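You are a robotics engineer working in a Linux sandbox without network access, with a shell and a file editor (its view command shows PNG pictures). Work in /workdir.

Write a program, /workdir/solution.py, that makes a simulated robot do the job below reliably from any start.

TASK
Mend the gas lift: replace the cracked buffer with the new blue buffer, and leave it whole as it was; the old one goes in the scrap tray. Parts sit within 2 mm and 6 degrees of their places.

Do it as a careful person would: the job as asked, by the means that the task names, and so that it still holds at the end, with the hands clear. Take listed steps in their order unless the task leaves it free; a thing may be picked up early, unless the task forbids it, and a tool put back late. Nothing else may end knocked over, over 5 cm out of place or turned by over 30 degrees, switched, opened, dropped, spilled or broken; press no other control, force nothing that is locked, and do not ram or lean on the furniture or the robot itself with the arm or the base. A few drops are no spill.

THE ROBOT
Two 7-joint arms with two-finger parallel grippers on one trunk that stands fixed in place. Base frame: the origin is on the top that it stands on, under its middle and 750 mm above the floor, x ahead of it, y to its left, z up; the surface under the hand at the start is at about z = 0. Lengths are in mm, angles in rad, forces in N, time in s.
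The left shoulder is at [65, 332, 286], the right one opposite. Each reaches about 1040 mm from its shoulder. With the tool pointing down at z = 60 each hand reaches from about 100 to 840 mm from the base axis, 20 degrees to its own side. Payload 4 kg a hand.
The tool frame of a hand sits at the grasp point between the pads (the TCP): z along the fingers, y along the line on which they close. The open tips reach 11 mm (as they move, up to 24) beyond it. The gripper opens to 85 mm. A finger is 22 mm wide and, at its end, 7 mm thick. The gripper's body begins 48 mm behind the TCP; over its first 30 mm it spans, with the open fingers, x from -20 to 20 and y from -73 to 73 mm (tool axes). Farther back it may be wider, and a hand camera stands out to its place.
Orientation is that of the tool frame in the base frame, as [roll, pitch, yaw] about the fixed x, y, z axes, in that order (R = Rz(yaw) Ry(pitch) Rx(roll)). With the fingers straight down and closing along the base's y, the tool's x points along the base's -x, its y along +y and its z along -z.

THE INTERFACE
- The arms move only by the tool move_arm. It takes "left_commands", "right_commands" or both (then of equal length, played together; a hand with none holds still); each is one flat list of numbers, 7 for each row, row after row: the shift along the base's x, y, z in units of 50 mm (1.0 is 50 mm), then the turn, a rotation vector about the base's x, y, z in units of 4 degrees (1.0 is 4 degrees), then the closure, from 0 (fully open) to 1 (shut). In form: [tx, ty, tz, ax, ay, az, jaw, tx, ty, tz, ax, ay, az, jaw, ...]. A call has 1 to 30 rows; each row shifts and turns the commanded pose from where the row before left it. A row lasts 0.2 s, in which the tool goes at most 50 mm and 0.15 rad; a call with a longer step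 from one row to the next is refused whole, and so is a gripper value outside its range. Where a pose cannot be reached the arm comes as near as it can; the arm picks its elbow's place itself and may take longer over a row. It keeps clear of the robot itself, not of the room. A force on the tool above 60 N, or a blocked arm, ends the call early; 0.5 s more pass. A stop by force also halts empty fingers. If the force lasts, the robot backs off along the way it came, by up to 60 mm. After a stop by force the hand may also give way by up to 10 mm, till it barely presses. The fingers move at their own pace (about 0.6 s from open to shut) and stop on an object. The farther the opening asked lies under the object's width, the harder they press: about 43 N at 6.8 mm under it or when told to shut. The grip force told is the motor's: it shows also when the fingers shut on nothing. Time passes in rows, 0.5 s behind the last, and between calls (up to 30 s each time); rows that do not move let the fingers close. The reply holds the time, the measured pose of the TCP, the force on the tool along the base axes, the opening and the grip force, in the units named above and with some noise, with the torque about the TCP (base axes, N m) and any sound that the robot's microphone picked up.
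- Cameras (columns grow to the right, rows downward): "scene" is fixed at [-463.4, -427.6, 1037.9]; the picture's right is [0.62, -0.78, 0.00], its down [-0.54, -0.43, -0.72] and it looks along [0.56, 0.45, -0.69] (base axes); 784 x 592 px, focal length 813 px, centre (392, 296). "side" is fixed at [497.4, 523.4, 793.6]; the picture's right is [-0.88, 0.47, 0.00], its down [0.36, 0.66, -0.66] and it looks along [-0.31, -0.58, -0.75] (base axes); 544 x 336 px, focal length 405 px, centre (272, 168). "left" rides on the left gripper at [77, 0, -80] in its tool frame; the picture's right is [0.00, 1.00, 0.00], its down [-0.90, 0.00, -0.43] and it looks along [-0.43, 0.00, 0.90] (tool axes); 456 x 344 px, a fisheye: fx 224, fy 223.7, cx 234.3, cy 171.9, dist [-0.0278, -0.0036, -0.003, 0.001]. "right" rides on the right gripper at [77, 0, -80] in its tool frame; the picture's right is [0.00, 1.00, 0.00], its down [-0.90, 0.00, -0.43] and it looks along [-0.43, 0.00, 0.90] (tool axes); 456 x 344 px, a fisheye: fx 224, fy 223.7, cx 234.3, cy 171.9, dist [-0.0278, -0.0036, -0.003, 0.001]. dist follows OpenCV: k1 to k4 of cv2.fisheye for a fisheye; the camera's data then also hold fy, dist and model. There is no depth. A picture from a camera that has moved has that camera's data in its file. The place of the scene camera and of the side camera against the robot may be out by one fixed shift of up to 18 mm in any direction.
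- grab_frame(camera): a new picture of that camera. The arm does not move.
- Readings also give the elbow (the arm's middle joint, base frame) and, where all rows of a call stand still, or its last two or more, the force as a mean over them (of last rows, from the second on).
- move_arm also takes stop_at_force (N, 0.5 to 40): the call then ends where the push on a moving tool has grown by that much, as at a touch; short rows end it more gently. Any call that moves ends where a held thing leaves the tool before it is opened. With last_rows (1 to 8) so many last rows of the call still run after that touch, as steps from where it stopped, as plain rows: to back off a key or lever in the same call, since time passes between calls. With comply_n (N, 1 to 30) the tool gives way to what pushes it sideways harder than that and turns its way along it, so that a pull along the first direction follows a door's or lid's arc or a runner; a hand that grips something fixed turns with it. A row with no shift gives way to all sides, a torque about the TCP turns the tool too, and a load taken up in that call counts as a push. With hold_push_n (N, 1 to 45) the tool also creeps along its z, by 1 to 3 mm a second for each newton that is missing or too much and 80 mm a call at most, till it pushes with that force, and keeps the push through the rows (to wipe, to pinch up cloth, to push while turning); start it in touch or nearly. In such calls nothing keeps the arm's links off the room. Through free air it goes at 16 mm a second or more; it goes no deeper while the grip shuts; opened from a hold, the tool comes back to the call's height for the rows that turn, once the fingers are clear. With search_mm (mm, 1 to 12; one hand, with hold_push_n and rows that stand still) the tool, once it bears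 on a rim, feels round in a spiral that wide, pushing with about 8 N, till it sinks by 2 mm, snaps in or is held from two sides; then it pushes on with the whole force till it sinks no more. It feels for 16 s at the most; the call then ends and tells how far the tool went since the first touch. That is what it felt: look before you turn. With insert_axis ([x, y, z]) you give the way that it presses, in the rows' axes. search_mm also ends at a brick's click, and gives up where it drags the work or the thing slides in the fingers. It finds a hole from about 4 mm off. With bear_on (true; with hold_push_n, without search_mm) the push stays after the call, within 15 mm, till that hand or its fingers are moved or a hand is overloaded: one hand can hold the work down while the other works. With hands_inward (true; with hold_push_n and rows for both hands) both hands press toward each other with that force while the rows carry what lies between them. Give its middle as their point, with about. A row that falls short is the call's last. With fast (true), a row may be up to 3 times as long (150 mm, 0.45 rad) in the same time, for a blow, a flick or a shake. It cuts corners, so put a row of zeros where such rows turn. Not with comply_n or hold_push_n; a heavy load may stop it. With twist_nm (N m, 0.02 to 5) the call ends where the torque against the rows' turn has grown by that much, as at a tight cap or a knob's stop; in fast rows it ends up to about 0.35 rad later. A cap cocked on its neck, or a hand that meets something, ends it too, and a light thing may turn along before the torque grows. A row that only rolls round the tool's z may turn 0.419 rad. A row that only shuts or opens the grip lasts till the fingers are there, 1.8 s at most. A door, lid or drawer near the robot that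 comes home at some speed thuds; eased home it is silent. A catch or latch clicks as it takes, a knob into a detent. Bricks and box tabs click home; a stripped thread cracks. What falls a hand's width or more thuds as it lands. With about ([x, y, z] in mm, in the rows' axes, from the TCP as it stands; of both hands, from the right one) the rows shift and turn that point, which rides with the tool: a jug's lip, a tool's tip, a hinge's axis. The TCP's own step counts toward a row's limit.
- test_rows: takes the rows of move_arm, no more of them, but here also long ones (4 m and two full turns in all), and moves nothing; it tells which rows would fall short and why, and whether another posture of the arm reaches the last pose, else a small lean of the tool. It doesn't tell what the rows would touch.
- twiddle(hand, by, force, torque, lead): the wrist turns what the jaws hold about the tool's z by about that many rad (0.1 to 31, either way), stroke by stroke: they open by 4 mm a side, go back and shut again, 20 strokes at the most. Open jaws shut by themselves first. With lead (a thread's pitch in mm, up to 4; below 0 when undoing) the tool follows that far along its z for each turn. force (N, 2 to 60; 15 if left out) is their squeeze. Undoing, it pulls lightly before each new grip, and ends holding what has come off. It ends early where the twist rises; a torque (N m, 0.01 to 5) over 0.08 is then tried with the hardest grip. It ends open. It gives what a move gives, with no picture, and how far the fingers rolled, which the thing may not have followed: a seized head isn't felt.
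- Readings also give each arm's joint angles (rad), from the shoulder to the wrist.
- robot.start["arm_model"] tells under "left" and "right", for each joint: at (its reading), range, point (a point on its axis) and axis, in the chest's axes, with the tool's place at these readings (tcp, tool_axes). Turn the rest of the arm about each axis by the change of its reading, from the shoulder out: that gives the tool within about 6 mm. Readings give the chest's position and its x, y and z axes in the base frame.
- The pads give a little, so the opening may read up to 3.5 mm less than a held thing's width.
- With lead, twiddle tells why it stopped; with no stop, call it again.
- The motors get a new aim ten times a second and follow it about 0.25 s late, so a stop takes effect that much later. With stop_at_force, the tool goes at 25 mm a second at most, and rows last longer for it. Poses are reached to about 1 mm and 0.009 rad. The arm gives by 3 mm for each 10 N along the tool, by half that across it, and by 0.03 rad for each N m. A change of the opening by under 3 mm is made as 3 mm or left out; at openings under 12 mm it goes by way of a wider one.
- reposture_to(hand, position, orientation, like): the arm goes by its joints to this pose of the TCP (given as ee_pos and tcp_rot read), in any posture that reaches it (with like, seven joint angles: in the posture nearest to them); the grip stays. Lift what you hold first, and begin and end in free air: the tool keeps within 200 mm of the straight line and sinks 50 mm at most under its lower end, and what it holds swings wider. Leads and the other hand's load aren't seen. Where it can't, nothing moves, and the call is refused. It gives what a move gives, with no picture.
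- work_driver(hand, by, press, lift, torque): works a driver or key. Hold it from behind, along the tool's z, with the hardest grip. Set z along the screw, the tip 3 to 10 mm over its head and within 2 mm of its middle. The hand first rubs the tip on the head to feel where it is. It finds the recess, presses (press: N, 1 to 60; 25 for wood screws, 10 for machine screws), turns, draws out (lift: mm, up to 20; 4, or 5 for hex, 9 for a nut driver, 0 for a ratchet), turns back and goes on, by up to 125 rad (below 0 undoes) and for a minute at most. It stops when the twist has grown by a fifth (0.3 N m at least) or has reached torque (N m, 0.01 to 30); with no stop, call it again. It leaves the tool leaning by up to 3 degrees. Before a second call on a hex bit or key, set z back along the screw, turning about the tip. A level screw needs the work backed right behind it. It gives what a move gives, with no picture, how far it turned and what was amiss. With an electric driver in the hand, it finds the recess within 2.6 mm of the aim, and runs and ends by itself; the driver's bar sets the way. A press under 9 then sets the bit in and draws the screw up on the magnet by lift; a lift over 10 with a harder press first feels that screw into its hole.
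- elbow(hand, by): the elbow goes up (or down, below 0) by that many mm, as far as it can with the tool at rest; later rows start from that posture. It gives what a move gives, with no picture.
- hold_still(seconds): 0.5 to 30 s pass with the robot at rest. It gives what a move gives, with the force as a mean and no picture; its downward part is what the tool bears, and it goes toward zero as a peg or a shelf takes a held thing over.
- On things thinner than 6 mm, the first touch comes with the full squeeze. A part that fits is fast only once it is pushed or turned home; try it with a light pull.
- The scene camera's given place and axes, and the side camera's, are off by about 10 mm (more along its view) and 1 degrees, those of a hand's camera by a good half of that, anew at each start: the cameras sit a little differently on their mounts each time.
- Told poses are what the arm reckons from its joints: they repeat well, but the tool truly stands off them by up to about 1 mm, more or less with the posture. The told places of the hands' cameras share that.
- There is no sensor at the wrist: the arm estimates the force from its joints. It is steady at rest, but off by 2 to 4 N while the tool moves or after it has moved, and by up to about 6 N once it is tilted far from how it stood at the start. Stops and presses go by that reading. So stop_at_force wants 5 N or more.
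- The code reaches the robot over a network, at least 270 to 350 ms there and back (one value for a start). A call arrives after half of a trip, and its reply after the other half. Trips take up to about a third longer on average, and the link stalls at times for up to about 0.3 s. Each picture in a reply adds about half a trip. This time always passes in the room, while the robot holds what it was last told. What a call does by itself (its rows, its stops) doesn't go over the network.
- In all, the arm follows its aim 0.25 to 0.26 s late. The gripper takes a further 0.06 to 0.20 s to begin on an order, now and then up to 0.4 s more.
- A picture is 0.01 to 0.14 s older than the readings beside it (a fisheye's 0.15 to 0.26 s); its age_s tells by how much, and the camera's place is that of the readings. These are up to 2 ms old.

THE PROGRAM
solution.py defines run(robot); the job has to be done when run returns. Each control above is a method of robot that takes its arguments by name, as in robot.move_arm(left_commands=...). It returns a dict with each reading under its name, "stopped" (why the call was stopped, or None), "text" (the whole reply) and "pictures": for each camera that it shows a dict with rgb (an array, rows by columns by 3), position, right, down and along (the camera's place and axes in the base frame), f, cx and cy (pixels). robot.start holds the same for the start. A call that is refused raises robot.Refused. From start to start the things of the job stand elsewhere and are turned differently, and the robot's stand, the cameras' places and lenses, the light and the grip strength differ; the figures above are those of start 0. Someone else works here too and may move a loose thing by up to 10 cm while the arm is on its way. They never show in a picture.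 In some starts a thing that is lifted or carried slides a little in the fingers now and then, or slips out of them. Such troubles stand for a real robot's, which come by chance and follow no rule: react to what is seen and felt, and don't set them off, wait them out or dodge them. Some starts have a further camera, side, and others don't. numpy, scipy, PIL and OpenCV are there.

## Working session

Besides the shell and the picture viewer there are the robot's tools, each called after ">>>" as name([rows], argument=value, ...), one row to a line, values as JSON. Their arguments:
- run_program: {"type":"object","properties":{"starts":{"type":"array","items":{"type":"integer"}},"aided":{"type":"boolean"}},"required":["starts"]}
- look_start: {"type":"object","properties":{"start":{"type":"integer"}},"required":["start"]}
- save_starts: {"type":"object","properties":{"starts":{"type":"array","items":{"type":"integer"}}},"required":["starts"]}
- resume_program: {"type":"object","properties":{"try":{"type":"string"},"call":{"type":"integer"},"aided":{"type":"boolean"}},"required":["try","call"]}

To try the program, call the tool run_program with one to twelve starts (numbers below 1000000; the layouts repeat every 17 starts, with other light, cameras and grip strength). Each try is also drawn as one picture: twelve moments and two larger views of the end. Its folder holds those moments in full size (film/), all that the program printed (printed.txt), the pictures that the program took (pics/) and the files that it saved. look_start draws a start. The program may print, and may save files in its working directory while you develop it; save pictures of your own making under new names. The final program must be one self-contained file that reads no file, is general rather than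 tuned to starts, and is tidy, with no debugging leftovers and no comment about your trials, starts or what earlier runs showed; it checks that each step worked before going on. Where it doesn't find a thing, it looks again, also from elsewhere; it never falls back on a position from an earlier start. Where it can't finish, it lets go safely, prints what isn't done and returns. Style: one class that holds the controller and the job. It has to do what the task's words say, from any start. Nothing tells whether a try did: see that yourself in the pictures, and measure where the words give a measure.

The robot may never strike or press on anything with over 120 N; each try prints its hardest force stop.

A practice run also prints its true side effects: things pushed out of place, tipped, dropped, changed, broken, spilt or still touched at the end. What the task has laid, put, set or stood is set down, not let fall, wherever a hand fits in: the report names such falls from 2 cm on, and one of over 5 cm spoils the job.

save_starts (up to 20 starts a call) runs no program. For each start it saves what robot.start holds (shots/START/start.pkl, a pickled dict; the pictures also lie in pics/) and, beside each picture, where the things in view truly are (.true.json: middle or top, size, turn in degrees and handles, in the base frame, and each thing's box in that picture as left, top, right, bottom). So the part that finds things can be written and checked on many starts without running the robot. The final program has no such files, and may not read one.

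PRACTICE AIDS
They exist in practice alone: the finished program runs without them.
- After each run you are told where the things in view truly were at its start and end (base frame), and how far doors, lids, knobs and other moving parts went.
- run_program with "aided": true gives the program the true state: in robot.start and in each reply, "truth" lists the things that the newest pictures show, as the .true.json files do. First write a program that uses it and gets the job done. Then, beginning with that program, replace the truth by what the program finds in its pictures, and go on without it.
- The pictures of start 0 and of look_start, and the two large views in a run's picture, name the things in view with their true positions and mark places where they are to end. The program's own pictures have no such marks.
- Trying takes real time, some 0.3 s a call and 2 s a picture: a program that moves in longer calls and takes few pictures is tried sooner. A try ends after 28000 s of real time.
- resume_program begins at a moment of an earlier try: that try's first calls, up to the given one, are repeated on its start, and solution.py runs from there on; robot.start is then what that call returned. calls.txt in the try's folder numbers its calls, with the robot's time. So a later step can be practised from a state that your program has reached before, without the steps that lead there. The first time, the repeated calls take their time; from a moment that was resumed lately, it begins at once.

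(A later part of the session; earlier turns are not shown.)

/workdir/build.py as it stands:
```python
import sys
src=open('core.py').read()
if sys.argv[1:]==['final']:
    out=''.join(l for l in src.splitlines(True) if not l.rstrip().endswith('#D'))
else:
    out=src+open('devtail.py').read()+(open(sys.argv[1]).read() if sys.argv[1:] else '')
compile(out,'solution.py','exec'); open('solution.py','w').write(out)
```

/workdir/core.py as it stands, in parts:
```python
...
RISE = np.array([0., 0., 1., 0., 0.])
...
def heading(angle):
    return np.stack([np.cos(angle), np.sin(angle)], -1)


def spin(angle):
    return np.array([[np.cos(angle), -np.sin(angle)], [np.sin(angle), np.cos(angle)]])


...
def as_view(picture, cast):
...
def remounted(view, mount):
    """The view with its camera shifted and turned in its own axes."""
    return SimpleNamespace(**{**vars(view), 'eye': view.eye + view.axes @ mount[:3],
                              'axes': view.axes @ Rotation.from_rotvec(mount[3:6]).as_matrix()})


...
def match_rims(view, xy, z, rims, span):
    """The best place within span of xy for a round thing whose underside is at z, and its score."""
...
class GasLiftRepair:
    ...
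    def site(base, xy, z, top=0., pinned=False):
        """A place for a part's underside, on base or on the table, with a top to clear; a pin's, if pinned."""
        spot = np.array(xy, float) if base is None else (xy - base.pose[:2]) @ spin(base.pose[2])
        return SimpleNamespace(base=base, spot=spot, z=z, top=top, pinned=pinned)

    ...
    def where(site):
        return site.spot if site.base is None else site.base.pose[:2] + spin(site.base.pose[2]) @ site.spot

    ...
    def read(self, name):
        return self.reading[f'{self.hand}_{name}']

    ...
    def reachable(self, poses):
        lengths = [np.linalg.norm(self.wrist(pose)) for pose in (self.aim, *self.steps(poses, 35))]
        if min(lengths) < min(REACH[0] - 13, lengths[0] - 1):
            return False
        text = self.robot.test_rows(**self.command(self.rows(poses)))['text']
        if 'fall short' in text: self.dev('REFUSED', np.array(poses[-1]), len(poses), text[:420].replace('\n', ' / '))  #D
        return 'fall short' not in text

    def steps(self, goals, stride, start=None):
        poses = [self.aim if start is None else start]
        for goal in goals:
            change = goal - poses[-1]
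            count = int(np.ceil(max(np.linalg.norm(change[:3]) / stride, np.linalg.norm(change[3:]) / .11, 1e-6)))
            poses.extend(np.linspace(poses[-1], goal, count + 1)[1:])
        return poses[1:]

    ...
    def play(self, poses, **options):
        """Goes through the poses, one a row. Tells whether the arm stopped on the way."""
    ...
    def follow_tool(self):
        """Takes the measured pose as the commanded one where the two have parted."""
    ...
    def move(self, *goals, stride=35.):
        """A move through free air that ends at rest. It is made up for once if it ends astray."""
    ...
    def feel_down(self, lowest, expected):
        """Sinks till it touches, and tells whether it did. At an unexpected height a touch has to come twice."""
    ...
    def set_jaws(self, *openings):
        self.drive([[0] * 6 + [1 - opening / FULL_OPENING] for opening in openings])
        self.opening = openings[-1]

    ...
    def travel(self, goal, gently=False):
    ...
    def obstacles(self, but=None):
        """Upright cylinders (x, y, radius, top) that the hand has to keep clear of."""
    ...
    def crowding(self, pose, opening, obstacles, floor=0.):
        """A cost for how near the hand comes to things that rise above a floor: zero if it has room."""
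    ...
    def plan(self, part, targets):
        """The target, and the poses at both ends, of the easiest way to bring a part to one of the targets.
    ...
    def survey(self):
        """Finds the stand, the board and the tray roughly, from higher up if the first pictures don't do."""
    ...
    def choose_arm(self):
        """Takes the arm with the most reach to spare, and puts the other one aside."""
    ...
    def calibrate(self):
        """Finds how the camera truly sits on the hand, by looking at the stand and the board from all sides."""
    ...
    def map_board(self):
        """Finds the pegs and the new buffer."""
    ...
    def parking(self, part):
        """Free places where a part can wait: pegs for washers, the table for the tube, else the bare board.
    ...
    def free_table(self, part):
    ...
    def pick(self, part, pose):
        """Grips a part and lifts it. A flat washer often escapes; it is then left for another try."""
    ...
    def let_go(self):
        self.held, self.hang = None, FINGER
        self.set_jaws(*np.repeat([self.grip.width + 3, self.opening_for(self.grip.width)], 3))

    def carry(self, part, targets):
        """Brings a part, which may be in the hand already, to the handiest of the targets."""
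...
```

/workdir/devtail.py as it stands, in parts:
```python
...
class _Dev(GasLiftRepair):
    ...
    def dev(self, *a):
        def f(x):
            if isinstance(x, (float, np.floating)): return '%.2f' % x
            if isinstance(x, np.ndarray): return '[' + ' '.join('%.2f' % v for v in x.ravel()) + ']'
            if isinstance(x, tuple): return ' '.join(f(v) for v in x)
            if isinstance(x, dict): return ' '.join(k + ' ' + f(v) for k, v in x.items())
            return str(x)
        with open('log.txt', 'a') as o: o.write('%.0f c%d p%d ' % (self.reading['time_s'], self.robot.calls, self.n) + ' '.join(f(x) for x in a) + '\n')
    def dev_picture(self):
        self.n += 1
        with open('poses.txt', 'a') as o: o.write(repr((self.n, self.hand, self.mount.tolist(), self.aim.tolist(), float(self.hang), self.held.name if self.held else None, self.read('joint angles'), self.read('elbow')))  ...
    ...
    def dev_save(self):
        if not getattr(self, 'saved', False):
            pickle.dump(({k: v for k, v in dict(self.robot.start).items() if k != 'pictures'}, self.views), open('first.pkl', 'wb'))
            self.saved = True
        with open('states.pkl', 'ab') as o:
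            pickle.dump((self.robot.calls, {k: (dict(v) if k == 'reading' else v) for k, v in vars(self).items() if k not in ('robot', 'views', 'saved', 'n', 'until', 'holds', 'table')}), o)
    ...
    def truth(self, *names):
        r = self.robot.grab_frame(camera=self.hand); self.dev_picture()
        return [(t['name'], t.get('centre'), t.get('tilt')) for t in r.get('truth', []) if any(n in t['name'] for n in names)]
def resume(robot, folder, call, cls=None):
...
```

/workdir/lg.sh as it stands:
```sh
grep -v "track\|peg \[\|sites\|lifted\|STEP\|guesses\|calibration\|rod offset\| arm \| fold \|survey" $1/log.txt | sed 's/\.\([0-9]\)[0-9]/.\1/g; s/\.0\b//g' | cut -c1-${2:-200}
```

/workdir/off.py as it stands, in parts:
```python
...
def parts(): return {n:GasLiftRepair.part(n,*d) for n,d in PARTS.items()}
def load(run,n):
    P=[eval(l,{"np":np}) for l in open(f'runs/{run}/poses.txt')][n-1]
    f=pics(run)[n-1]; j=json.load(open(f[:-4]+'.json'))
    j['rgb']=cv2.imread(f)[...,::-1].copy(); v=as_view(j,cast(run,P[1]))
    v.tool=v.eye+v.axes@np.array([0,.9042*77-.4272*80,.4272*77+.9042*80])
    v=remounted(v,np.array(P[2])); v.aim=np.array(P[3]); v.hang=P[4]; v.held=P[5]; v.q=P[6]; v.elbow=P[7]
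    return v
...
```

```bash
cd /workdir && cat > p11.py <<'E'
import json
def run(robot):
    j=_Dev(robot); j.survey(); j.choose_arm(); j.calibrate(); j.map_board()
    w=j.parts[1]
    j.carry(j.cap,j.parking(j.cap))
    home=j.free_table(w)[0]; xy0=j.where(home)
    target,start,end=j.plan(w,[j.site(None,xy0,13.)]); j.pick(w,start)
    j.travel(np.r_[xy0,60,end[3],0]); j.feel_down(20,[24]); j.let_go(); j.move(np.r_[xy0,60,end[3],0])
    j.dev_save(); j.dev('READY')
    yaw=end[3]
    def washer():
        r=j.robot.grab_frame(camera=j.hand); j.dev_picture()
        T=[t for t in r['truth'] if 'washer' in t['name'] and t['centre'][2]<100]
        return np.array(T[0]['centre']),T[0]['tilt']
    def pose_at(xy,l,h,reach=23.5,inside=1):
        return np.r_[xy+(reach*np.sin(l)-(11*np.cos(l)-inside)*np.sign(l))*heading(yaw),reach*np.cos(l)+h+11*abs(np.sin(l)),yaw,l]
    c,_=washer(); side=1
    for lean in (0,-.15,-.45,.3,.8):
        j.opening=32.
        up=pose_at(c[:2],lean,30)
        if not j.reachable([up,pose_at(c[:2],lean,0)]) or j.crowding(pose_at(c[:2],lean,0),32,j.obstacles(w))>0: j.dev('SKIP',lean); continue
        j.move(up)
        for h in (2.5,2,1.5,1,.5,0,-.7,-2):
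            try:
                p=pose_at(c[:2],lean,h)
                j.play([p+8*RISE]*2+j.steps([p],2,p+8*RISE)+[p]*4); z0=j.read('ee_pos')[2]-p[2]+h; F0=j.read('force')[2]
                q=p+np.r_[7*side*heading(yaw+np.pi/2),0,0,0]
                j.play(j.steps([q],1)+[q]*3); z1=j.read('ee_pos')[2]-p[2]+h; F1=j.read('force')[2]; went=((j.read('ee_pos')-p[:3])[:2]@spin(yaw))[1]*side
                d,tilt=washer(); j.dev('PUSH',lean,'h',h,'z',z0,z1,'F',F0,F1,'w',j.read('width'),'went',went,'moved',(d-c)[:2]@spin(yaw)*[1,side],'wz',d[2],tilt); c=d; side=-side
                j.play([j.aim+8*RISE]*2)
            except (RuntimeError,robot.Refused) as e: j.dev('MISHAP',e)
        j.move(j.aim+20*RISE)
E
python3 build.py p11.py
```

```text
(no output)
```

>>> run_program(starts=[12,9], aided=true)

```text
start 12: the program ran to its end; ended at 439 s after 241 calls; force stops 0; side effects: none; picture: runs/039_start12/film.png
truly, at the start (base frame, mm): gas lift stand middle [297.0, -301.0, 105.0], turned -40.0 degrees; blue buffer middle [493.0, -527.0, 18.0], turned 5.0 degrees; outer tube middle [297.0, -301.0, 130.0], turned -40.0 degrees; thrust washer middle [297.0, -301.0, 197.0], turned -40.0 degrees; retaining cap middle [297.0, -301.0, 206.0], turned -40.0 degrees; scrap top [160.0, -211.0, 4.0], turned -47.0 degrees; gas lift leaflet middle [649.0, -149.0, 133.0], turned -43.0 degrees
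truly, at the end (base frame, mm): gas lift stand middle [297.0, -301.0, 105.0], turned -40.0 degrees; blue buffer middle [493.0, -527.0, 18.0], turned 5.0 degrees; outer tube middle [297.0, -301.0, 130.0], turned -40.0 degrees; thrust washer middle [386.0, -630.0, 1.0], turned -56.0 degrees; retaining cap middle [541.0, -408.0, 16.0], turned -40.0 degrees; scrap top [160.0, -211.0, 4.0], turned -47.0 degrees; peg board middle [460.0, -438.0, 13.0], turned -33.0 degrees; stool cover middle [709.0, -750.0, 22.0], its own corners [[610.0, -801.0, 1.0], [755.0, -813.0, 7.0], [739.0, -758.0, 60.0], [679.0, -590.0, 1.0]], 25% lying open

start 9: the program ran to its end; ended at 388 s after 207 calls; force stops 0; side effects: none; picture: runs/039_start9/film.png
truly, at the start (base frame, mm): gas lift stand middle [290.0, -85.0, 105.0], turned -109.0 degrees; blue buffer middle [275.0, -348.0, 18.0], turned 137.0 degrees; outer tube middle [290.0, -85.0, 130.0], turned -109.0 degrees; thrust washer middle [290.0, -85.0, 197.0], turned -109.0 degrees; retaining cap middle [290.0, -85.0, 206.0], turned -109.0 degrees; scrap top [271.0, 88.0, 4.0], turned -90.0 degrees; gas lift leaflet middle [582.0, -21.0, 133.0], turned -88.0 degrees; scrap tray middle [271.0, 88.0, 15.0], turned -90.0 degrees
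truly, at the end (base frame, mm): gas lift stand middle [290.0, -85.0, 105.0], turned -109.0 degrees; blue buffer middle [275.0, -348.0, 18.0], turned 137.0 degrees; outer tube middle [290.0, -85.0, 130.0], turned -109.0 degrees; thrust washer middle [111.0, -118.0, 1.0], turned -108.0 degrees; retaining cap middle [242.0, -222.0, 16.0], turned -107.0 degrees; scrap top [271.0, 88.0, 4.0], turned -90.0 degrees; peg board middle [310.0, -293.0, 13.0], turned -91.0 degrees; scrap tray middle [271.0, 88.0, 15.0], turned -90.0 degrees
```

```bash
cd /workdir && for s in 12 9; do grep -h "PUSH\|SKIP\|MISHAP\|READY\|TEXT" runs/039_start$s/log.txt | sed 's/\.\([0-9]\)[0-9]/.\1/g' | cut -d' ' -f2,4- | cut -c1-150; echo; done
```

```text
c42 TEXT heard: pop
c65 READY
c71 PUSH 0 h 2.5 z 2.2 2.0 F 0.8 0.2 w 31.6 went 6.8 moved [0.0 0.0] wz 1.0 0
c75 PUSH 0 h 2 z 2.0 1.9 F 1.7 -0.1 w 31.6 went 7.1 moved [0.0 -0.0] wz 1.0 0
c79 PUSH 0 h 1.5 z 1.8 1.7 F 1.4 0.0 w 31.6 went 6.0 moved [0.0 0.0] wz 1.0 0
c83 PUSH 0 h 1 z 0.9 1.5 F 2.3 3.5 w 31.9 went 6.8 moved [-0.3 2.8] wz 1.0 0
c87 PUSH 0 h 0.5 z 0.2 0.1 F 0.3 -1.8 w 31.6 went 6.0 moved [0.3 2.8] wz 1.0 0
c91 PUSH 0 h 0 z 0.2 0.1 F -0.5 -0.1 w 31.6 went 7.5 moved [0.1 5.0] wz 1.0 0
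c95 PUSH 0 h -0.7 z -0.1 -0.1 F 2.6 2.5 w 31.6 went 6.0 moved [-0.3 3.5] wz 1.0 0
c99 PUSH 0 h -2 z -0.1 -0.1 F 4.7 4.8 w 31.9 went 6.1 moved [0.3 3.5] wz 1.0 0
c106 PUSH -0.1 h 2.5 z 3.0 2.3 F 1.4 -1.1 w 31.6 went 6.6 moved [0.0 0.0] wz 1.0 0
c110 PUSH -0.1 h 2 z 2.0 1.9 F 0.7 1.1 w 31.6 went 7.3 moved [0.0 -0.0] wz 1.0 0
c114 PUSH -0.1 h 1.5 z 1.6 1.8 F 1.1 1.4 w 31.6 went 6.1 moved [0.1 1.4] wz 1.0 0
c118 PUSH -0.1 h 1 z 1.3 1.4 F 0.9 0.2 w 31.6 went 6.7 moved [0.4 2.1] wz 1.0 0
c122 PUSH -0.1 h 0.5 z 0.3 0.1 F 1.4 -0.2 w 31.6 went 6.3 moved [-0.3 3.5] wz 1.0 0
c126 PUSH -0.1 h 0 z 0.4 -0.3 F 0.6 -0.8 w 31.6 went 6.9 moved [0.3 3.5] wz 1.0 0
c130 PUSH -0.1 h -0.7 z -0.1 -0.2 F 3.1 0.6 w 31.6 went 6.1 moved [0.3 2.8] wz 1.0 0
c134 PUSH -0.1 h -2 z -0.1 -0.2 F 3.9 4.5 w 31.9 went 6.6 moved [-1.1 3.4] wz 1.0 0
c141 PUSH -0.4 h 2.5 z 2.3 2.0 F 0.1 -0.6 w 31.6 went 6.5 moved [0.0 0.0] wz 1.0 0
c145 PUSH -0.4 h 2 z 2.3 2.1 F 0.2 0.8 w 31.6 went 7.0 moved [0.0 -0.0] wz 1.0 0
c149 PUSH -0.4 h 1.5 z 1.3 1.0 F 0.9 -0.2 w 31.6 went 6.8 moved [1.7 2.6] wz 1.0 0
c153 PUSH -0.4 h 1 z 1.0 0.4 F -0.3 -0.7 w 31.6 went 7.0 moved [0.3 3.5] wz 1.0 0
c157 PUSH -0.4 h 0.5 z 0.4 0.0 F 0.5 -0.5 w 31.6 went 6.7 moved [0.4 4.2] wz 1.0 0
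c161 PUSH -0.4 h 0 z 0.0 0.1 F 0.2 -0.4 w 31.6 went 6.9 moved [-0.4 4.2] wz 1.0 0
c165 PUSH -0.4 h -0.7 z -0.1 -0.1 F 3.3 3.5 w 31.6 went 6.2 moved [0.3 2.8] wz 1.0 0
c169 PUSH -0.4 h -2 z -0.1 -0.3 F 5.0 5.4 w 31.9 went 6.5 moved [0.3 3.5] wz 1.0 0
c176 PUSH 0.3 h 2.5 z 2.3 1.9 F 0.7 -0.5 w 31.6 went 6.7 moved [0.0 0.0] wz 1.0 0
c180 PUSH 0.3 h 2 z 1.6 1.9 F 0.4 -0.5 w 31.6 went 6.4 moved [0.0 -0.0] wz 1.0 0
c184 PUSH 0.3 h 1.5 z 1.2 1.1 F 0.3 -0.5 w 31.6 went 6.8 moved [0.3 2.8] wz 1.0 0
c188 PUSH 0.3 h 1 z 0.7 0.7 F 0.8 -1.3 w 31.6 went 7.0 moved [-0.4 4.2] wz 1.0 0
c192 PUSH 0.3 h 0.5 z 0.1 -0.1 F 0.6 -0.3 w 31.6 went 6.6 moved [-0.3 3.5] wz 1.0 0
c196 PUSH 0.3 h 0 z -0.1 -0.0 F 0.8 -2.1 w 31.6 went 6.7 moved [0.3 3.5] wz 1.0 0
c200 PUSH 0.3 h -0.7 z -0.1 -0.2 F 1.6 2.0 w 31.6 went 6.6 moved [0.3 2.8] wz 1.0 0
c204 PUSH 0.3 h -2 z -0.3 -0.2 F 5.2 4.3 w 31.9 went 6.3 moved [-0.3 2.8] wz 1.0 0
c211 PUSH 0.8 h 2.5 z 1.7 2.4 F 0.7 -0.6 w 31.6 went 6.9 moved [-0.7 -0.6] wz 1.0 0
c215 PUSH 0.8 h 2 z 2.0 1.7 F 1.1 -0.4 w 31.6 went 6.4 moved [0.6 0.7] wz 1.0 0
c219 PUSH 0.8 h 1.5 z 1.1 0.5 F -1.3 -1.8 w 31.6 went 7.0 moved [-0.3 3.5] wz 1.0 0
c223 PUSH 0.8 h 1 z 0.5 0.8 F -0.9 -1.7 w 31.6 went 7.0 moved [-0.4 4.2] wz 1.0 0
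c227 PUSH 0.8 h 0.5 z 0.2 -0.1 F 0.3 -0.9 w 31.6 went 6.7 moved [-0.3 3.5] wz 1.0 0
c231 PUSH 0.8 h 0 z 0.0 -0.0 F 1.6 -0.9 w 31.6 went 6.6 moved [0.3 3.5] wz 1.0 0
c235 PUSH 0.8 h -0.7 z -0.0 -0.2 F 2.2 1.2 w 31.6 went 6.3 moved [0.3 2.8] wz 1.0 0
c239 PUSH 0.8 h -2 z -0.1 -0.1 F 3.6 4.0 w 31.6 went 6.3 moved [-1.1 3.4] wz 1.0 0

c42 TEXT heard: pop
c65 READY
c71 PUSH 0 h 2.5 z 2.6 2.2 F -0.2 0.3 w 32.4 went 6.3 moved [0.0 0.0] wz 1.0 0
c75 PUSH 0 h 2 z 1.8 2.1 F -2.2 -0.9 w 32.4 went 7.0 moved [0.0 -0.0] wz 1.0 0
c79 PUSH 0 h 1.5 z 1.6 2.1 F -1.2 -0.3 w 32.4 went 6.8 moved [-0.0 1.0] wz 1.0 0
c83 PUSH 0 h 1 z 1.6 1.7 F -0.5 2.3 w 32.4 went 8.1 moved [0.0 3.0] wz 1.0 0
c87 PUSH 0 h 0.5 z 0.2 0.3 F -0.6 -1.5 w 32.4 went 6.7 moved [-0.0 3.0] wz 1.0 0
c91 PUSH 0 h 0 z 0.0 0.1 F -1.1 -0.9 w 32.4 went 7.3 moved [0.0 4.0] wz 1.0 0
c95 PUSH 0 h -0.7 z 0.1 0.2 F 0.2 2.2 w 32.0 went 6.2 moved [-0.0 3.0] wz 1.0 0
c99 PUSH 0 h -2 z 0.1 0.1 F 3.7 4.1 w 32.4 went 7.1 moved [0.0 3.0] wz 1.0 0
c106 PUSH -0.1 h 2.5 z 2.6 2.5 F -1.6 -1.8 w 32.4 went 7.2 moved [0.0 0.0] wz 1.0 0
c110 PUSH -0.1 h 2 z 2.0 2.1 F -0.7 -1.1 w 32.4 went 6.4 moved [0.0 -0.0] wz 1.0 0
c114 PUSH -0.1 h 1.5 z 1.8 2.0 F -1.1 -0.9 w 32.4 went 7.8 moved [-0.0 2.0] wz 1.0 0
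c118 PUSH -0.1 h 1 z 1.1 0.9 F -0.1 -2.1 w 32.4 went 6.1 moved [0.0 2.0] wz 1.0 0
c122 PUSH -0.1 h 0.5 z 0.6 1.0 F -0.8 -1.9 w 32.4 went 7.4 moved [-0.0 4.0] wz 1.0 0
c126 PUSH -0.1 h 0 z 0.0 0.1 F -0.2 -1.8 w 32.4 went 6.3 moved [0.0 3.0] wz 1.0 0
c130 PUSH -0.1 h -0.7 z -0.0 0.0 F 0.3 1.5 w 32.0 went 7.1 moved [-0.0 4.0] wz 1.0 0
c134 PUSH -0.1 h -2 z 0.1 -0.0 F 4.2 4.2 w 32.4 went 6.2 moved [1.0 2.0] wz 1.0 0
c141 PUSH -0.4 h 2.5 z 2.1 2.5 F -2.0 -2.8 w 32.4 went 7.5 moved [0.0 0.0] wz 1.0 0
c145 PUSH -0.4 h 2 z 2.0 2.2 F -2.3 -2.0 w 32.4 went 6.4 moved [0.0 -0.0] wz 1.0 0
c149 PUSH -0.4 h 1.5 z 1.8 1.7 F -2.7 -3.1 w 32.4 went 7.7 moved [-0.0 3.0] wz 1.0 0
c153 PUSH -0.4 h 1 z 1.4 1.1 F -2.1 -2.0 w 32.4 went 5.7 moved [0.0 1.0] wz 1.0 0
c157 PUSH -0.4 h 0.5 z 0.7 0.4 F -2.7 -2.6 w 32.4 went 7.4 moved [-0.0 4.0] wz 1.0 0
c161 PUSH -0.4 h 0 z 0.1 -0.0 F -1.7 -3.3 w 32.4 went 6.1 moved [0.0 3.0] wz 1.0 0
c165 PUSH -0.4 h -0.7 z -0.1 -0.1 F -0.3 -1.3 w 32.4 went 7.9 moved [-0.0 5.0] wz 1.0 0
c169 PUSH -0.4 h -2 z 0.0 -0.2 F 0.7 1.9 w 32.4 went 5.0 moved [0.0 1.0] wz 1.0 0
c176 PUSH 0.3 h 2.5 z 2.3 2.0 F 0.4 -1.8 w 32.4 went 7.0 moved [0.0 0.0] wz 1.0 0
c180 PUSH 0.3 h 2 z 2.2 2.2 F 0.7 0.0 w 32.4 went 6.5 moved [0.0 -0.0] wz 1.0 0
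c184 PUSH 0.3 h 1.5 z 1.2 1.2 F 0.3 -0.2 w 32.4 went 6.3 moved [-0.0 3.0] wz 1.0 0
c188 PUSH 0.3 h 1 z 0.8 0.3 F -0.3 -1.0 w 32.4 went 7.8 moved [0.0 4.0] wz 1.0 0
c192 PUSH 0.3 h 0.5 z 0.6 0.3 F 0.6 -0.2 w 32.4 went 6.5 moved [-0.0 4.0] wz 1.0 0
c196 PUSH 0.3 h 0 z 0.3 0.2 F 3.4 -0.1 w 32.4 went 7.2 moved [0.0 3.0] wz 1.0 0
c200 PUSH 0.3 h -0.7 z 0.1 0.2 F 2.6 2.6 w 32.0 went 6.6 moved [-0.0 3.0] wz 1.0 0
c204 PUSH 0.3 h -2 z 0.1 -0.0 F 4.6 6.8 w 32.8 went 5.6 moved [0.0 1.0] wz 1.0 0
c207 SKIP 0.8
```

```bash
cd /workdir
cat > p12.py <<'E'
def run(robot):
    j=resume(robot,'039_start12',65); w=j.parts[1]; yaw=j.aim[3]
    def washer():
        r=j.robot.grab_frame(camera=j.hand); j.dev_picture()
        view=remounted(as_view(r['pictures'][j.hand],j.casts[j.hand]),j.mount)
        T=[t for t in r['truth'] if 'washer' in t['name'] and t['centre'][2]<100]
        c=np.array(T[0]['centre'],float)
        return c,T[0]['tilt']
    def pose_at(xy,l,h,reach=24,inside=1):
        return np.r_[xy+(reach*np.sin(l)-(11*np.cos(l)-inside)*np.sign(l))*heading(yaw),reach*np.cos(l)+h+11*abs(np.sin(l)),yaw,l]
    c,_=washer()
    for lean in (0,-.15):
      for h in (0,-1.5):
        for stages in ((32,29,26,23,20),(33.5,30.5,27.5,24.5,21.5),(31,28,25,22)):
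            j.opening=stages[0]
            p=pose_at(c[:2],lean,h); j.move(p+10*RISE)
            j.play(j.steps([p],2)+[p]*4); out=['z%.1f F%.0f'%(j.read('ee_pos')[2]-p[2]+h,j.read('force')[2])]
            for s in stages[1:]:
                j.set_jaws(s,s); out.append('| %.1f: w%.1f f%.0f z%.1f F%.0f'%(s,j.read('width'),j.read('finger_force'),j.read('ee_pos')[2]-p[2]+h,j.read('force')[2]))
            j.play(j.steps([p+10*RISE],2)+[p+10*RISE]*3); d,tilt=washer()
            j.dev('CLOSE',lean,h,*out,'UP w%.1f'%j.read('width'),d[2],tilt,(d-c)[:2]@spin(yaw)); c=d
            j.move(p+1.5*RISE,stride=3) if d[2]>3 else None
            j.set_jaws(34,34,34)
            if d[2]>3: j.move(p+10*RISE); c,_=washer()
E
python3 build.py p12.py
```

```text
(no output)
```

>>> resume_program(try="039_start12", call=65, aided=true)

```text
start 12: the program ran to its end; ended at 315 s after 123 calls; force stops 0; side effects: none; picture: runs/040_start12/film.png
truly, at the start (base frame, mm): gas lift stand middle [297.0, -301.0, 105.0], turned -40.0 degrees; blue buffer middle [493.0, -527.0, 18.0], turned 5.0 degrees; outer tube middle [297.0, -301.0, 130.0], turned -40.0 degrees; thrust washer middle [297.0, -301.0, 197.0], turned -40.0 degrees; retaining cap middle [297.0, -301.0, 206.0], turned -40.0 degrees; scrap top [160.0, -211.0, 4.0], turned -47.0 degrees; gas lift leaflet middle [649.0, -149.0, 133.0], turned -43.0 degrees
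truly, at the end (base frame, mm): gas lift stand middle [297.0, -301.0, 105.0], turned -40.0 degrees; blue buffer middle [493.0, -527.0, 18.0], turned 5.0 degrees; outer tube middle [297.0, -301.0, 130.0], turned -40.0 degrees; thrust washer middle [376.0, -627.0, 1.0], turned -53.0 degrees; retaining cap middle [541.0, -408.0, 16.0], turned -40.0 degrees; scrap top [160.0, -211.0, 4.0], turned -47.0 degrees; peg board middle [460.0, -438.0, 13.0], turned -33.0 degrees; stool cover middle [709.0, -750.0, 22.0], its own corners [[610.0, -801.0, 1.0], [755.0, -813.0, 7.0], [739.0, -758.0, 60.0], [679.0, -590.0, 1.0]], 25% lying open
```

```bash
cd /workdir && grep -h "CLOSE\|MISHAP\|TEXT" runs/040_start12/log.txt | cut -d' ' -f5- | cut -c1-220
```

```text
0 0 z-0.1 F0 | 29.0: w28.8 f0 z-0.1 F0 | 26.0: w25.5 f0 z0.4 F2 | 23.0: w22.7 f1 z1.2 F2 | 20.0: w19.3 f1 z1.5 F3 UP w18.8 1.00 0 [-0.46 2.19]
0 0 z-0.2 F1 | 30.5: w30.8 f0 z-0.2 F1 | 27.5: w28.0 f0 z-0.2 F1 | 24.5: w24.9 f0 z0.9 F3 | 21.5: w22.1 f0 z1.8 F4 UP w22.1 1.00 0 [0.62 -0.78]
0 0 z-0.1 F0 | 28.0: w28.0 f0 z-0.1 F0 | 25.0: w25.2 f0 z1.0 F3 | 22.0: w22.1 f0 z1.9 F5 UP w22.1 1.00 0 [-0.16 -1.40]
0 -1.50 z-0.6 F4 | 29.0: w26.0 f0 z-0.1 F4 | 26.0: w25.2 f1 z0.2 F5 | 23.0: w21.3 f0 z1.9 F8 | 20.0: w17.1 f0 z2.1 F8 UP w19.9 1.00 0 [-0.16 -1.40]
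0 -1.50 z-0.9 F5 | 30.5: w30.5 f0 z-0.5 F4 | 27.5: w26.3 f0 z-0.2 F4 | 24.5: w25.2 f0 z-0.2 F5 | 21.5: w21.3 f1 z0.0 F5 UP w21.3 1.00 0 [-2.03 0.95]
0 -1.50 z-0.5 F3 | 28.0: w28.3 f0 z-0.3 F3 | 25.0: w25.5 f0 z-0.1 F3 | 22.0: w20.7 f2 z2.0 F7 UP w20.4 1.00 0 [0.00 0.00]
-0.15 0 z0.0 F2 | 29.0: w28.3 f0 z0.0 F2 | 26.0: w25.5 f0 z0.0 F2 | 23.0: w24.9 f16 z0.1 F2 | 20.0: w24.9 f19 z0.1 F2 UP w24.9 11.00 0 [0.62 -0.78]
-0.15 0 z0.0 F-0 | 30.5: w30.8 f0 z0.0 F0 | 27.5: w27.7 f0 z0.0 F-0 | 24.5: w24.9 f0 z0.0 F-0 | 21.5: w24.9 f19 z0.1 F0 UP w24.9 11.00 2 [0.00 0.00]
-0.15 0 z0.3 F2 | 28.0: w27.7 f0 z0.2 F2 | 25.0: w24.9 f0 z0.2 F2 | 22.0: w24.9 f18 z0.5 F2 UP w24.9 11.00 5 [0.62 -0.78]
-0.15 -1.50 z-0.7 F4 | 29.0: w27.7 f0 z-0.4 F4 | 26.0: w25.2 f6 z-0.2 F3 | 23.0: w25.2 f17 z-0.2 F3 | 20.0: w24.9 f24 z-0.2 F3 UP w25.2 10.00 0 [0.62 -0.78]
-0.15 -1.50 z-0.9 F4 | 30.5: w30.0 f0 z-0.5 F4 | 27.5: w25.2 f1 z-0.3 F4 | 24.5: w25.2 f0 z-0.3 F4 | 21.5: w25.2 f20 z-0.2 F4 UP w25.2 10.00 0 [0.62 -0.78]
-0.15 -1.50 z-0.7 F4 | 28.0: w26.9 f0 z-0.4 F5 | 25.0: w25.2 f7 z-0.2 F5 | 22.0: w25.2 f18 z-0.2 F5 UP w25.2 10.00 0 [0.62 -0.78]
```

```bash
cd /workdir && grep -n "washer" runs/038_start12/log.txt | grep -v STEP | sed 's/\.\([0-9]\)[0-9]/.\1/g' | cut -d' ' -f2- | cut -c1-190 | head -50
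```

```text
c494 p49 guesses top washer [0.5 0.1 0.1 0.1 0.1]
c498 p50 sight top washer 0.0 [2.7 1.2] 0.3 1.0
c498 p50 EXAM top washer [360.3 -367.1] -> [363.0 -365.9 1.0] [0.0 0.0 1.0] TRUE [([363.0, -366.0, 1.0], 0), ([325.0, -447.0, 1.0], 0), ([411.0, -409.0, 19.0], 0)]
c499 p50 plan top washer 2.0 [368.4 -369.3 24.9 2.5 0.1] [506.6 -483.0 42.9 0.9 0.1]
c503 p51 sight top washer 0.0 [-1.0 0.2] 0.6 1.0
c507 p51 grip top washer 20.7 0.4 [-2.2, 0.2, 6.4] [-1.1 1.3 1.9] [-0.5 0.1]
c510 p51 plan top washer 2.0 [367.4 -369.1 24.9 2.5 0.1] [506.6 -483.0 42.9 0.9 0.1]
c513 p52 sight top washer 0.0 [1.0 0.6] 0.6 1.0
c517 p52 grip top washer 20.4 0.1 [-0.2, 1.4, 4.6] [-0.8 0.5 2.0] [0.0 -0.4]
c520 p52 plan top washer 2.0 [368.4 -368.4 24.9 2.5 0.1] [506.6 -483.0 42.9 0.9 0.1]
c523 p53 sight top washer 0.0 [0.2 -0.1] 0.6 1.0
c527 p53 grip top washer 21.6 0.6 [-1.4, -0.4, 5.3] [-0.7 0.4 1.9] [-0.3 0.0]
c530 p53 plan top washer 2.0 [368.6 -368.5 24.9 2.5 0.1] [506.6 -483.0 42.9 0.9 0.1]
c533 p54 sight top washer 0.0 [1.2 1.7] 0.6 1.0
c537 p54 grip top washer 21.3 0.8 [-1.1, 0.9, 4.9] [-1.0 0.4 1.9] [-0.1 -0.1]
c540 p54 plan top washer 2.0 [369.8 -366.8 24.9 2.5 0.1] [506.6 -483.0 42.9 0.9 0.1]
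c543 p55 sight top washer 0.0 [0.2 -0.3] 0.7 1.0
c547 p55 grip top washer 21.3 0.1 [0.0, -1.8, 4.4] [-0.2 1.7 2.0] [0.1 0.1]
c550 p55 plan top washer 2.0 [370.1 -367.1 24.9 2.5 0.1] [506.6 -483.0 42.9 0.9 0.1]
c553 p56 sight top washer 0.0 [0.8 1.4] 0.6 1.0
c557 p56 grip top washer 21.3 0.1 [-1.1, 1.6, 5.3] [-0.5 1.9 1.9] [-0.1 0.3]
c560 p56 plan top washer 2.0 [370.9 -365.7 24.9 2.5 0.1] [506.6 -483.0 42.9 0.9 0.1]
c563 p57 sight top washer 0.0 [1.2 1.2] 0.6 1.0
c566 p57 grip top washer 21.6 6.6 [-2.6, 0.3, 13.9] [-2.1 1.4 1.8] [-1.0 0.7]
c569 p57 plan top washer 2.0 [372.1 -364.5 24.9 2.5 0.1] [506.6 -483.0 42.9 0.9 0.1]
c572 p58 sight top washer 0.0 [0.4 0.2] 0.6 1.0
c576 p58 grip top washer 21.6 0.1 [-0.6, 1.0, 4.8] [-0.2 1.4 1.9] [0.6 0.1]
c579 p58 plan top washer 2.0 [372.5 -364.2 24.9 2.5 0.1] [506.6 -483.0 42.9 0.9 0.1]
c582 p59 sight top washer 0.0 [-0.5 -0.5] 0.6 1.0
c586 p59 grip top washer 20.7 0.2 [-0.3, -0.4, 4.5] [0.5 0.3 2.1] [1.1 0.9]
c589 p59 plan top washer 2.0 [372.0 -364.7 24.9 2.5 0.1] [506.6 -483.0 42.9 0.9 0.1]
c592 p60 sight top washer 0.0 [0.2 -1.0] 0.6 1.0
c595 p60 grip top washer 26.0 21.8 [-2.2, 1.0, 8.4] [1.0 0.6 0.4] [1.0 0.1]
c596 p60 MISHAP the top washer slipped out of the fingers 19.9 [372.9 -365.4 29.4 2.5 0.1]
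c605 p63 sight top washer 0.0 [2.7 1.7] 0.2 1.0
c605 p63 EXAM top washer [366.8 -362.4] -> [369.5 -360.6 1.0] [0.0 0.0 1.0] TRUE [([369.0, -360.0, 1.0], 0), ([325.0, -447.0, 1.0], 0), ([411.0, -409.0, 19.0], 0)]
c606 p63 plan top washer 3.3 [364.5 -356.6 24.9 2.4 -0.1] [500.5 -383.5 42.9 0.9 -0.1]
c610 p64 sight top washer 0.0 [-0.8 1.0] 0.5 1.0
c614 p64 grip top washer 21.6 0.4 [0.0, -0.1, 3.3] [1.0 0.8 1.8] [-0.0 0.2]
c617 p64 plan top washer 2.7 [374.1 -363.0 24.9 2.5 0.1] [506.5 -481.8 42.9 0.9 0.1]
c621 p65 sight top washer 0.0 [-0.1 -0.3] 0.7 1.0
c625 p65 grip top washer 20.7 0.0 [0.0, 0.0, 6.4] [0.0 1.0 2.2] [0.3 0.1]
c628 p65 plan top washer 2.8 [374.0 -363.3 24.9 2.5 0.1] [506.5 -481.8 42.9 0.9 0.1]
c631 p66 sight top washer 0.0 [1.0 0.0] 0.6 1.0
c635 p66 grip top washer 21.3 0.0 [-0.2, 1.2, 4.3] [-1.7 1.4 2.0] [-0.9 -0.3]
c638 p66 plan top washer 3.2 [375.0 -363.3 24.9 2.5 0.1] [506.5 -481.8 42.9 0.9 0.1]
c641 p67 sight top washer 0.0 [-0.1 0.2] 0.6 1.0
c644 p67 grip top washer 21.3 1.3 [-1.4, 1.7, 13.7] [-1.0 1.6 1.8] [-0.9 0.8]
c647 p67 plan top washer 3.0 [374.9 -363.0 24.9 2.5 0.1] [506.5 -481.8 42.9 0.9 0.1]
c650 p68 sight top washer 0.0 [1.0 1.0] 0.6 1.0
```

```bash
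cd /workdir && cat > p13.py <<'E'
import json
def run(robot):
    j=resume(robot,'039_start12',65); w=j.parts[1]; yaw0=j.aim[3]; rng=np.random.default_rng(1); home=j.aim[:2].copy()
    def washer():
        r=j.robot.grab_frame(camera=j.hand); j.dev_picture()
        view=remounted(as_view(r['pictures'][j.hand],j.casts[j.hand]),j.mount)
        T=[t for t in r['truth'] if 'washer' in t['name'] and t['centre'][2]<100]
        c=np.array(T[0]['centre'],float)
        return c,match_rims(view,c[:2],0,w.rims,3)[0],T[0].get('turn')
    def pose_at(xy,l,h,inside):
        return np.r_[xy+(24*np.sin(l)-(11*np.cos(l)-inside)*np.sign(l))*heading(yaw),24*np.cos(l)+h+11*abs(np.sin(l)),yaw,l]
    c,v,turn=washer()
    for trial in range(80):
        yaw=yaw0+rng.uniform(-.3,.3)
        lean=rng.choice([-.15,.15,-.3,.3]); inside=rng.choice([-1.5,0,1.5,3,4.5]); side=rng.choice([-2,-1,0,1,2]); h=rng.choice([-1.2,-.3]); style=rng.choice(['fine','coarse','calls'])
        try:
            j.opening=32.
            p=pose_at(v+side*heading(yaw+np.pi/2),lean,h,inside); j.play(j.steps([p+10*RISE],20)+[p+10*RISE]*2+j.steps([p],2,p+10*RISE)+[p]*3)
            z0=j.read('ee_pos')[2]-p[2]+h; perr=(j.read('ee_pos')-p[:3])[:2]@spin(yaw)
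            if style=='fine': j.set_jaws(29,29,26,26,23,23,20,20,20)
            elif style=='coarse': j.set_jaws(29,29,25,25,21,21,21,21)
            else:
                for s in (29,26,23,20): j.set_jaws(s,s)
            w0,f0,z1=j.read('width'),j.read('finger_force'),j.read('ee_pos')[2]-p[2]+h
            up=False
            if w0>24:
                j.play(j.steps([p+10*RISE],2)+[p+10*RISE]*5); up=j.read('width')>24
                if up: j.play(j.steps([p+1.5*RISE+np.r_[np.clip(home-v,-5,5),0,0,0]],3))
            j.opening=34.; j.play([j.aim]*3+[j.aim+10*RISE,j.aim+20*RISE]+[j.aim+20*RISE]*3)
            d,v2,t2=washer()
            j.dev('TRIAL',json.dumps(dict(lean=lean,inside=inside,side=int(side),h=h,style=str(style),z0=round(z0,1),z1=round(z1,1),w0=w0,f0=f0,up=bool(up),perr=perr.round(1).tolist(),verr=((v-c[:2])@spin(yaw)).round(1).tolist(),moved=((v2-v)@spin(yaw)).round(1).tolist(),turn=turn,yaw=round(np.degrees(yaw),1))))
            c,v,turn=d,v2,t2
        except (RuntimeError,robot.Refused) as e: j.dev('MISHAP',e)
E
python3 build.py p13.py; python3 - <<'E'
import json,glob
print(json.load(open(sorted(glob.glob('/workdir/runs/033_start12/truth.json'))[0]))[0])
E
```

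```text
{'name': 'blue buffer', 'centre': [423.0, -444.0, 18.0], 'size': [22.0, 22.0, 18.0], 'yaw': 11.0, 'tilt': 0, 'foot_top_z': [9.0, 27.0]}
```

>>> resume_program(try="039_start12", call=65, aided=true)

```text
start 12: the program ran to its end; ended at 979 s after 414 calls; force stops 0; side effects: none; picture: runs/041_start12/film.png
truly, at the start (base frame, mm): gas lift stand middle [297.0, -301.0, 105.0], turned -40.0 degrees; blue buffer middle [493.0, -527.0, 18.0], turned 5.0 degrees; outer tube middle [297.0, -301.0, 130.0], turned -40.0 degrees; thrust washer middle [297.0, -301.0, 197.0], turned -40.0 degrees; retaining cap middle [297.0, -301.0, 206.0], turned -40.0 degrees; scrap top [160.0, -211.0, 4.0], turned -47.0 degrees; gas lift leaflet middle [649.0, -149.0, 133.0], turned -43.0 degrees
truly, at the end (base frame, mm): gas lift stand middle [297.0, -301.0, 105.0], turned -40.0 degrees; blue buffer middle [493.0, -527.0, 18.0], turned 5.0 degrees; outer tube middle [297.0, -301.0, 130.0], turned -40.0 degrees; thrust washer middle [430.0, -656.0, 1.0], turned -39.0 degrees; retaining cap middle [541.0, -408.0, 16.0], turned -40.0 degrees; scrap top [160.0, -211.0, 4.0], turned -47.0 degrees; peg board middle [460.0, -438.0, 13.0], turned -33.0 degrees; stool cover middle [709.0, -750.0, 22.0], its own corners [[610.0, -801.0, 1.0], [755.0, -813.0, 7.0], [739.0, -758.0, 60.0], [679.0, -590.0, 1.0]], 25% lying open
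```

```bash
cd /workdir && cat > t21.py <<'E'
import glob,json,sys,numpy as np
R=[json.loads(l.split('TRIAL ')[1]) for f in sorted(glob.glob(f'runs/{sys.argv[1]}_*/log.txt')) for l in open(f) if 'TRIAL' in l]
print(len(R),sum(r['up'] for r in R),'gripped',sum(r['w0']>24 for r in R),'verr',np.mean([r['verr'] for r in R],0),'perr',np.mean([r['perr'] for r in R],0),np.std([r['perr'] for r in R],0))
for k in sys.argv[2:]:
    print(k,{x:'%d/%d/%d'%(sum(r['up'] for r in R if r[k]==x),sum(r['w0']>24 for r in R if r[k]==x),sum(r[k]==x for r in R)) for x in sorted({r[k] for r in R})})
E
python3 t21.py 041 lean inside side h style; grep -c MISHAP runs/041_start12/log.txt
```

```text
80 1 gripped 2 verr [ 0.6225  -0.13625] perr [-0.45375 -1.3375 ] [0.51863854 0.62995536]
lean {-0.3: '0/0/13', -0.15: '0/1/22', 0.15: '1/1/25', 0.3: '0/0/20'}
inside {-1.5: '0/0/11', 0.0: '0/0/14', 1.5: '1/2/18', 3.0: '0/0/14', 4.5: '0/0/23'}
side {-2: '0/0/17', -1: '1/1/14', 0: '0/0/14', 1: '0/0/23', 2: '0/1/12'}
h {-1.2: '1/2/40', -0.3: '0/0/40'}
style {'calls': '1/1/30', 'coarse': '0/1/25', 'fine': '0/0/25'}
0
```

```bash
cd /workdir && python3 - <<'E'
import json
R=[json.loads(l.split('TRIAL ')[1]) for l in open('runs/041_start12/log.txt') if 'TRIAL' in l]
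for r in R[:30]: print(*[r[k] for k in ('lean','inside','side','h','style','z0','z1','w0','f0','up','perr','verr','moved','yaw')])
E
grep -h "TEXT" runs/041_start12/log.txt | head -5
```

```text
0.3 4.5 -2 -1.2 calls -0.8 1.5 19.3 0.5 False [0.4, -0.6] [-0.2, -0.1] [0.2, -3.6] 52.0
0.3 4.5 0 -1.2 calls -0.5 1.1 19.9 0.9 False [-0.4, -0.6] [1.2, -0.1] [-1.1, -1.1] 45.1
-0.3 1.5 -2 -1.2 calls -0.8 1.6 16.8 0.1 False [-0.6, -0.8] [0.8, -0.6] [0.4, -2.9] 48.5
0.3 4.5 -1 -1.2 calls -0.6 1.2 19.9 1.6 False [-0.3, -0.3] [0.7, 0.0] [-0.5, -2.6] 52.9
-0.15 1.5 2 -1.2 coarse -0.8 -0.2 25.5 20.6 False [-0.3, -0.6] [1.2, -0.4] [0.2, -0.7] 44.8
0.15 1.5 -1 -1.2 calls -0.7 -0.1 25.2 23.8 True [-1.0, 0.2] [0.7, -0.3] [-0.8, 5.5] 41.4
0.15 1.5 -2 -0.3 calls 0.3 1.5 20.4 0.4 False [-0.6, -0.4] [-0.5, 0.2] [0.3, -0.2] 44.1
0.3 0.0 0 -0.3 fine 0.1 0.3 19.6 0.0 False [-1.4, 0.2] [-0.3, 0.1] [10.8, -0.5] 59.3
0.15 4.5 0 -0.3 fine 0.3 1.7 23.2 0.4 False [-0.7, -0.2] [0.4, -0.6] [-0.8, 3.9] 39.9
-0.15 1.5 1 -1.2 coarse 0.9 1.5 21.3 0.5 False [-0.6, -1.0] [-0.8, -0.1] [1.8, -1.1] 55.8
0.15 -1.5 1 -0.3 calls 1.5 2.1 18.5 0.1 False [-0.7, -0.6] [1.7, -0.9] [-1.1, -0.3] 65.9
0.15 1.5 1 -0.3 calls 1.4 1.9 19.6 0.0 False [-0.4, -1.0] [0.3, -0.2] [-0.6, -1.8] 36.6
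0.3 0.0 -1 -0.3 coarse 1.5 1.9 21.6 0.0 False [-0.7, -0.6] [-0.6, -0.4] [1.0, -1.5] 54.8
-0.3 4.5 1 -1.2 fine 0.2 1.9 19.6 0.3 False [-0.7, -1.3] [0.6, -0.5] [0.3, -0.8] 52.0
-0.15 3.0 1 -0.3 calls 1.6 2.1 19.6 0.0 False [-1.0, -0.9] [1.1, -0.1] [1.0, -1.1] 62.6
-0.15 0.0 -2 -1.2 fine 0.7 2.0 19.6 0.1 False [-0.9, -0.7] [1.6, -0.2] [-1.7, -2.7] 62.0
-0.3 4.5 2 -0.3 fine 1.7 2.1 19.6 0.0 False [-0.5, -1.0] [0.7, -0.3] [1.2, -0.7] 63.8
0.15 4.5 -2 -0.3 coarse 1.9 2.0 20.4 0.0 False [-0.1, -0.9] [1.4, 0.4] [-2.1, -0.5] 43.8
0.15 4.5 2 -1.2 coarse 0.2 1.5 20.7 0.4 False [-0.6, -1.0] [-0.7, 0.1] [-0.1, 0.4] 59.2
-0.15 4.5 2 -0.3 calls 1.7 1.8 19.6 0.2 False [-0.3, -1.1] [-0.2, -0.4] [1.8, 0.3] 56.4
-0.15 1.5 -1 -0.3 calls 1.6 2.0 19.6 0.0 False [0.3, -1.0] [1.6, 0.4] [-0.7, -1.7] 39.6
0.15 4.5 -2 -1.2 calls 0.8 1.6 18.8 0.1 False [0.5, -0.7] [0.8, -0.1] [-1.2, -2.3] 54.7
0.3 4.5 0 -0.3 fine 1.8 2.0 19.6 0.1 False [0.2, -0.6] [0.5, -0.6] [0.7, -0.2] 66.0
-0.3 3.0 1 -0.3 fine 1.6 2.0 19.6 0.1 False [0.3, -0.9] [0.7, 0.4] [-0.1, -0.4] 42.9
0.15 -1.5 1 -0.3 coarse 1.7 2.0 20.7 0.1 False [-0.2, -0.8] [0.5, -0.2] [-0.6, -0.1] 63.0
-0.15 3.0 -1 -1.2 calls 0.7 1.9 19.9 0.6 False [-0.1, -1.0] [-0.0, -0.3] [0.9, -2.1] 47.3
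-0.3 0.0 0 -1.2 coarse 2.0 2.1 20.7 0.1 False [-0.0, -1.5] [0.3, -0.2] [1.4, -0.2] 40.6
0.15 3.0 -2 -1.2 coarse 1.7 1.8 20.7 0.1 False [-1.1, -1.2] [1.6, -0.6] [-1.9, -1.3] 48.9
-0.15 3.0 0 -0.3 fine 2.2 2.2 19.6 0.1 False [-0.5, -1.4] [-0.3, -0.5] [0.8, -0.0] 47.5
0.15 0.0 1 -1.2 calls 1.2 1.8 18.8 0.0 False [-0.6, -0.8] [0.3, -0.7] [-0.6, -0.6] 64.2
182 c97 p5 TEXT stopped in row 3 (right hand): the held thing left the tool; the commanded pose is now the measured one
229 c121 p9 TEXT stopped in row 6 (right hand): the held thing left the tool; the commanded pose is now the measured one
409 c210 p26 TEXT stopped in row 2 (right hand): the held thing left the tool; the commanded pose is now the measured one
696 c350 p53 TEXT stopped in row 2 (right hand): the held thing left the tool; the commanded pose is now the measured one
954 c466 p78 TEXT stopped in row 7 (right hand): the held thing left the tool; the commanded pose is now the measured one
```

```bash
cd /workdir
python3 - <<'E'
s=open('/workdir/p13.py').read()
s=s.replace("T[0].get('turn')","T[0].get('yaw')")
s=s.replace("lean=rng.choice([-.15,.15,-.3,.3]); inside=rng.choice([-1.5,0,1.5,3,4.5]); side=rng.choice([-2,-1,0,1,2]); h=rng.choice([-1.2,-.3]); style=rng.choice(['fine','coarse','calls'])",
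"lean=rng.choice([-.15,.15,-.1,.1,-.22,.22]); inside=rng.choice([-1.,0,1,2,3]); side=rng.choice([-1,0,1,2]); h=rng.choice([-1.2,-2.5]); style=rng.choice(['fine','coarse','calls'])")
s=s.replace("j.play(j.steps([p+10*RISE],20)+[p+10*RISE]*2+j.steps([p],2,p+10*RISE)+[p]*3)","j.move(p+10*RISE); j.play(j.steps([p],2)+[p]*3)")
s=s.replace("            up=False\n","            up=False\n            if j.reading['stopped']: j.follow_tool()\n")
s=s.replace("j.opening=34.; j.play([j.aim]*3+[j.aim+10*RISE,j.aim+20*RISE]+[j.aim+20*RISE]*3)","j.set_jaws(34,34,34); j.move(j.aim+20*RISE)")
s=s.replace("range(80)","range(72)")
open('/workdir/p13.py','w').write(s)
E
python3 build.py p13.py
```

```text
(no output)
```

>>> resume_program(try="039_start12", call=65, aided=true)

```text
start 12: the program ran to its end; ended at 1252 s after 604 calls; force stops 0; side effects: none; picture: runs/042_start12/film.png
truly, at the start (base frame, mm): gas lift stand middle [297.0, -301.0, 105.0], turned -40.0 degrees; blue buffer middle [493.0, -527.0, 18.0], turned 5.0 degrees; outer tube middle [297.0, -301.0, 130.0], turned -40.0 degrees; thrust washer middle [297.0, -301.0, 197.0], turned -40.0 degrees; retaining cap middle [297.0, -301.0, 206.0], turned -40.0 degrees; scrap top [160.0, -211.0, 4.0], turned -47.0 degrees; gas lift leaflet middle [649.0, -149.0, 133.0], turned -43.0 degrees
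truly, at the end (base frame, mm): gas lift stand middle [297.0, -301.0, 105.0], turned -40.0 degrees; blue buffer middle [493.0, -527.0, 18.0], turned 5.0 degrees; outer tube middle [297.0, -301.0, 130.0], turned -40.0 degrees; thrust washer middle [373.0, -623.0, 1.0], turned -63.0 degrees; retaining cap middle [541.0, -408.0, 16.0], turned -40.0 degrees; scrap top [160.0, -211.0, 4.0], turned -47.0 degrees; peg board middle [460.0, -438.0, 13.0], turned -33.0 degrees; stool cover middle [709.0, -750.0, 22.0], its own corners [[610.0, -801.0, 1.0], [755.0, -813.0, 7.0], [739.0, -758.0, 60.0], [679.0, -590.0, 1.0]], 25% lying open
```

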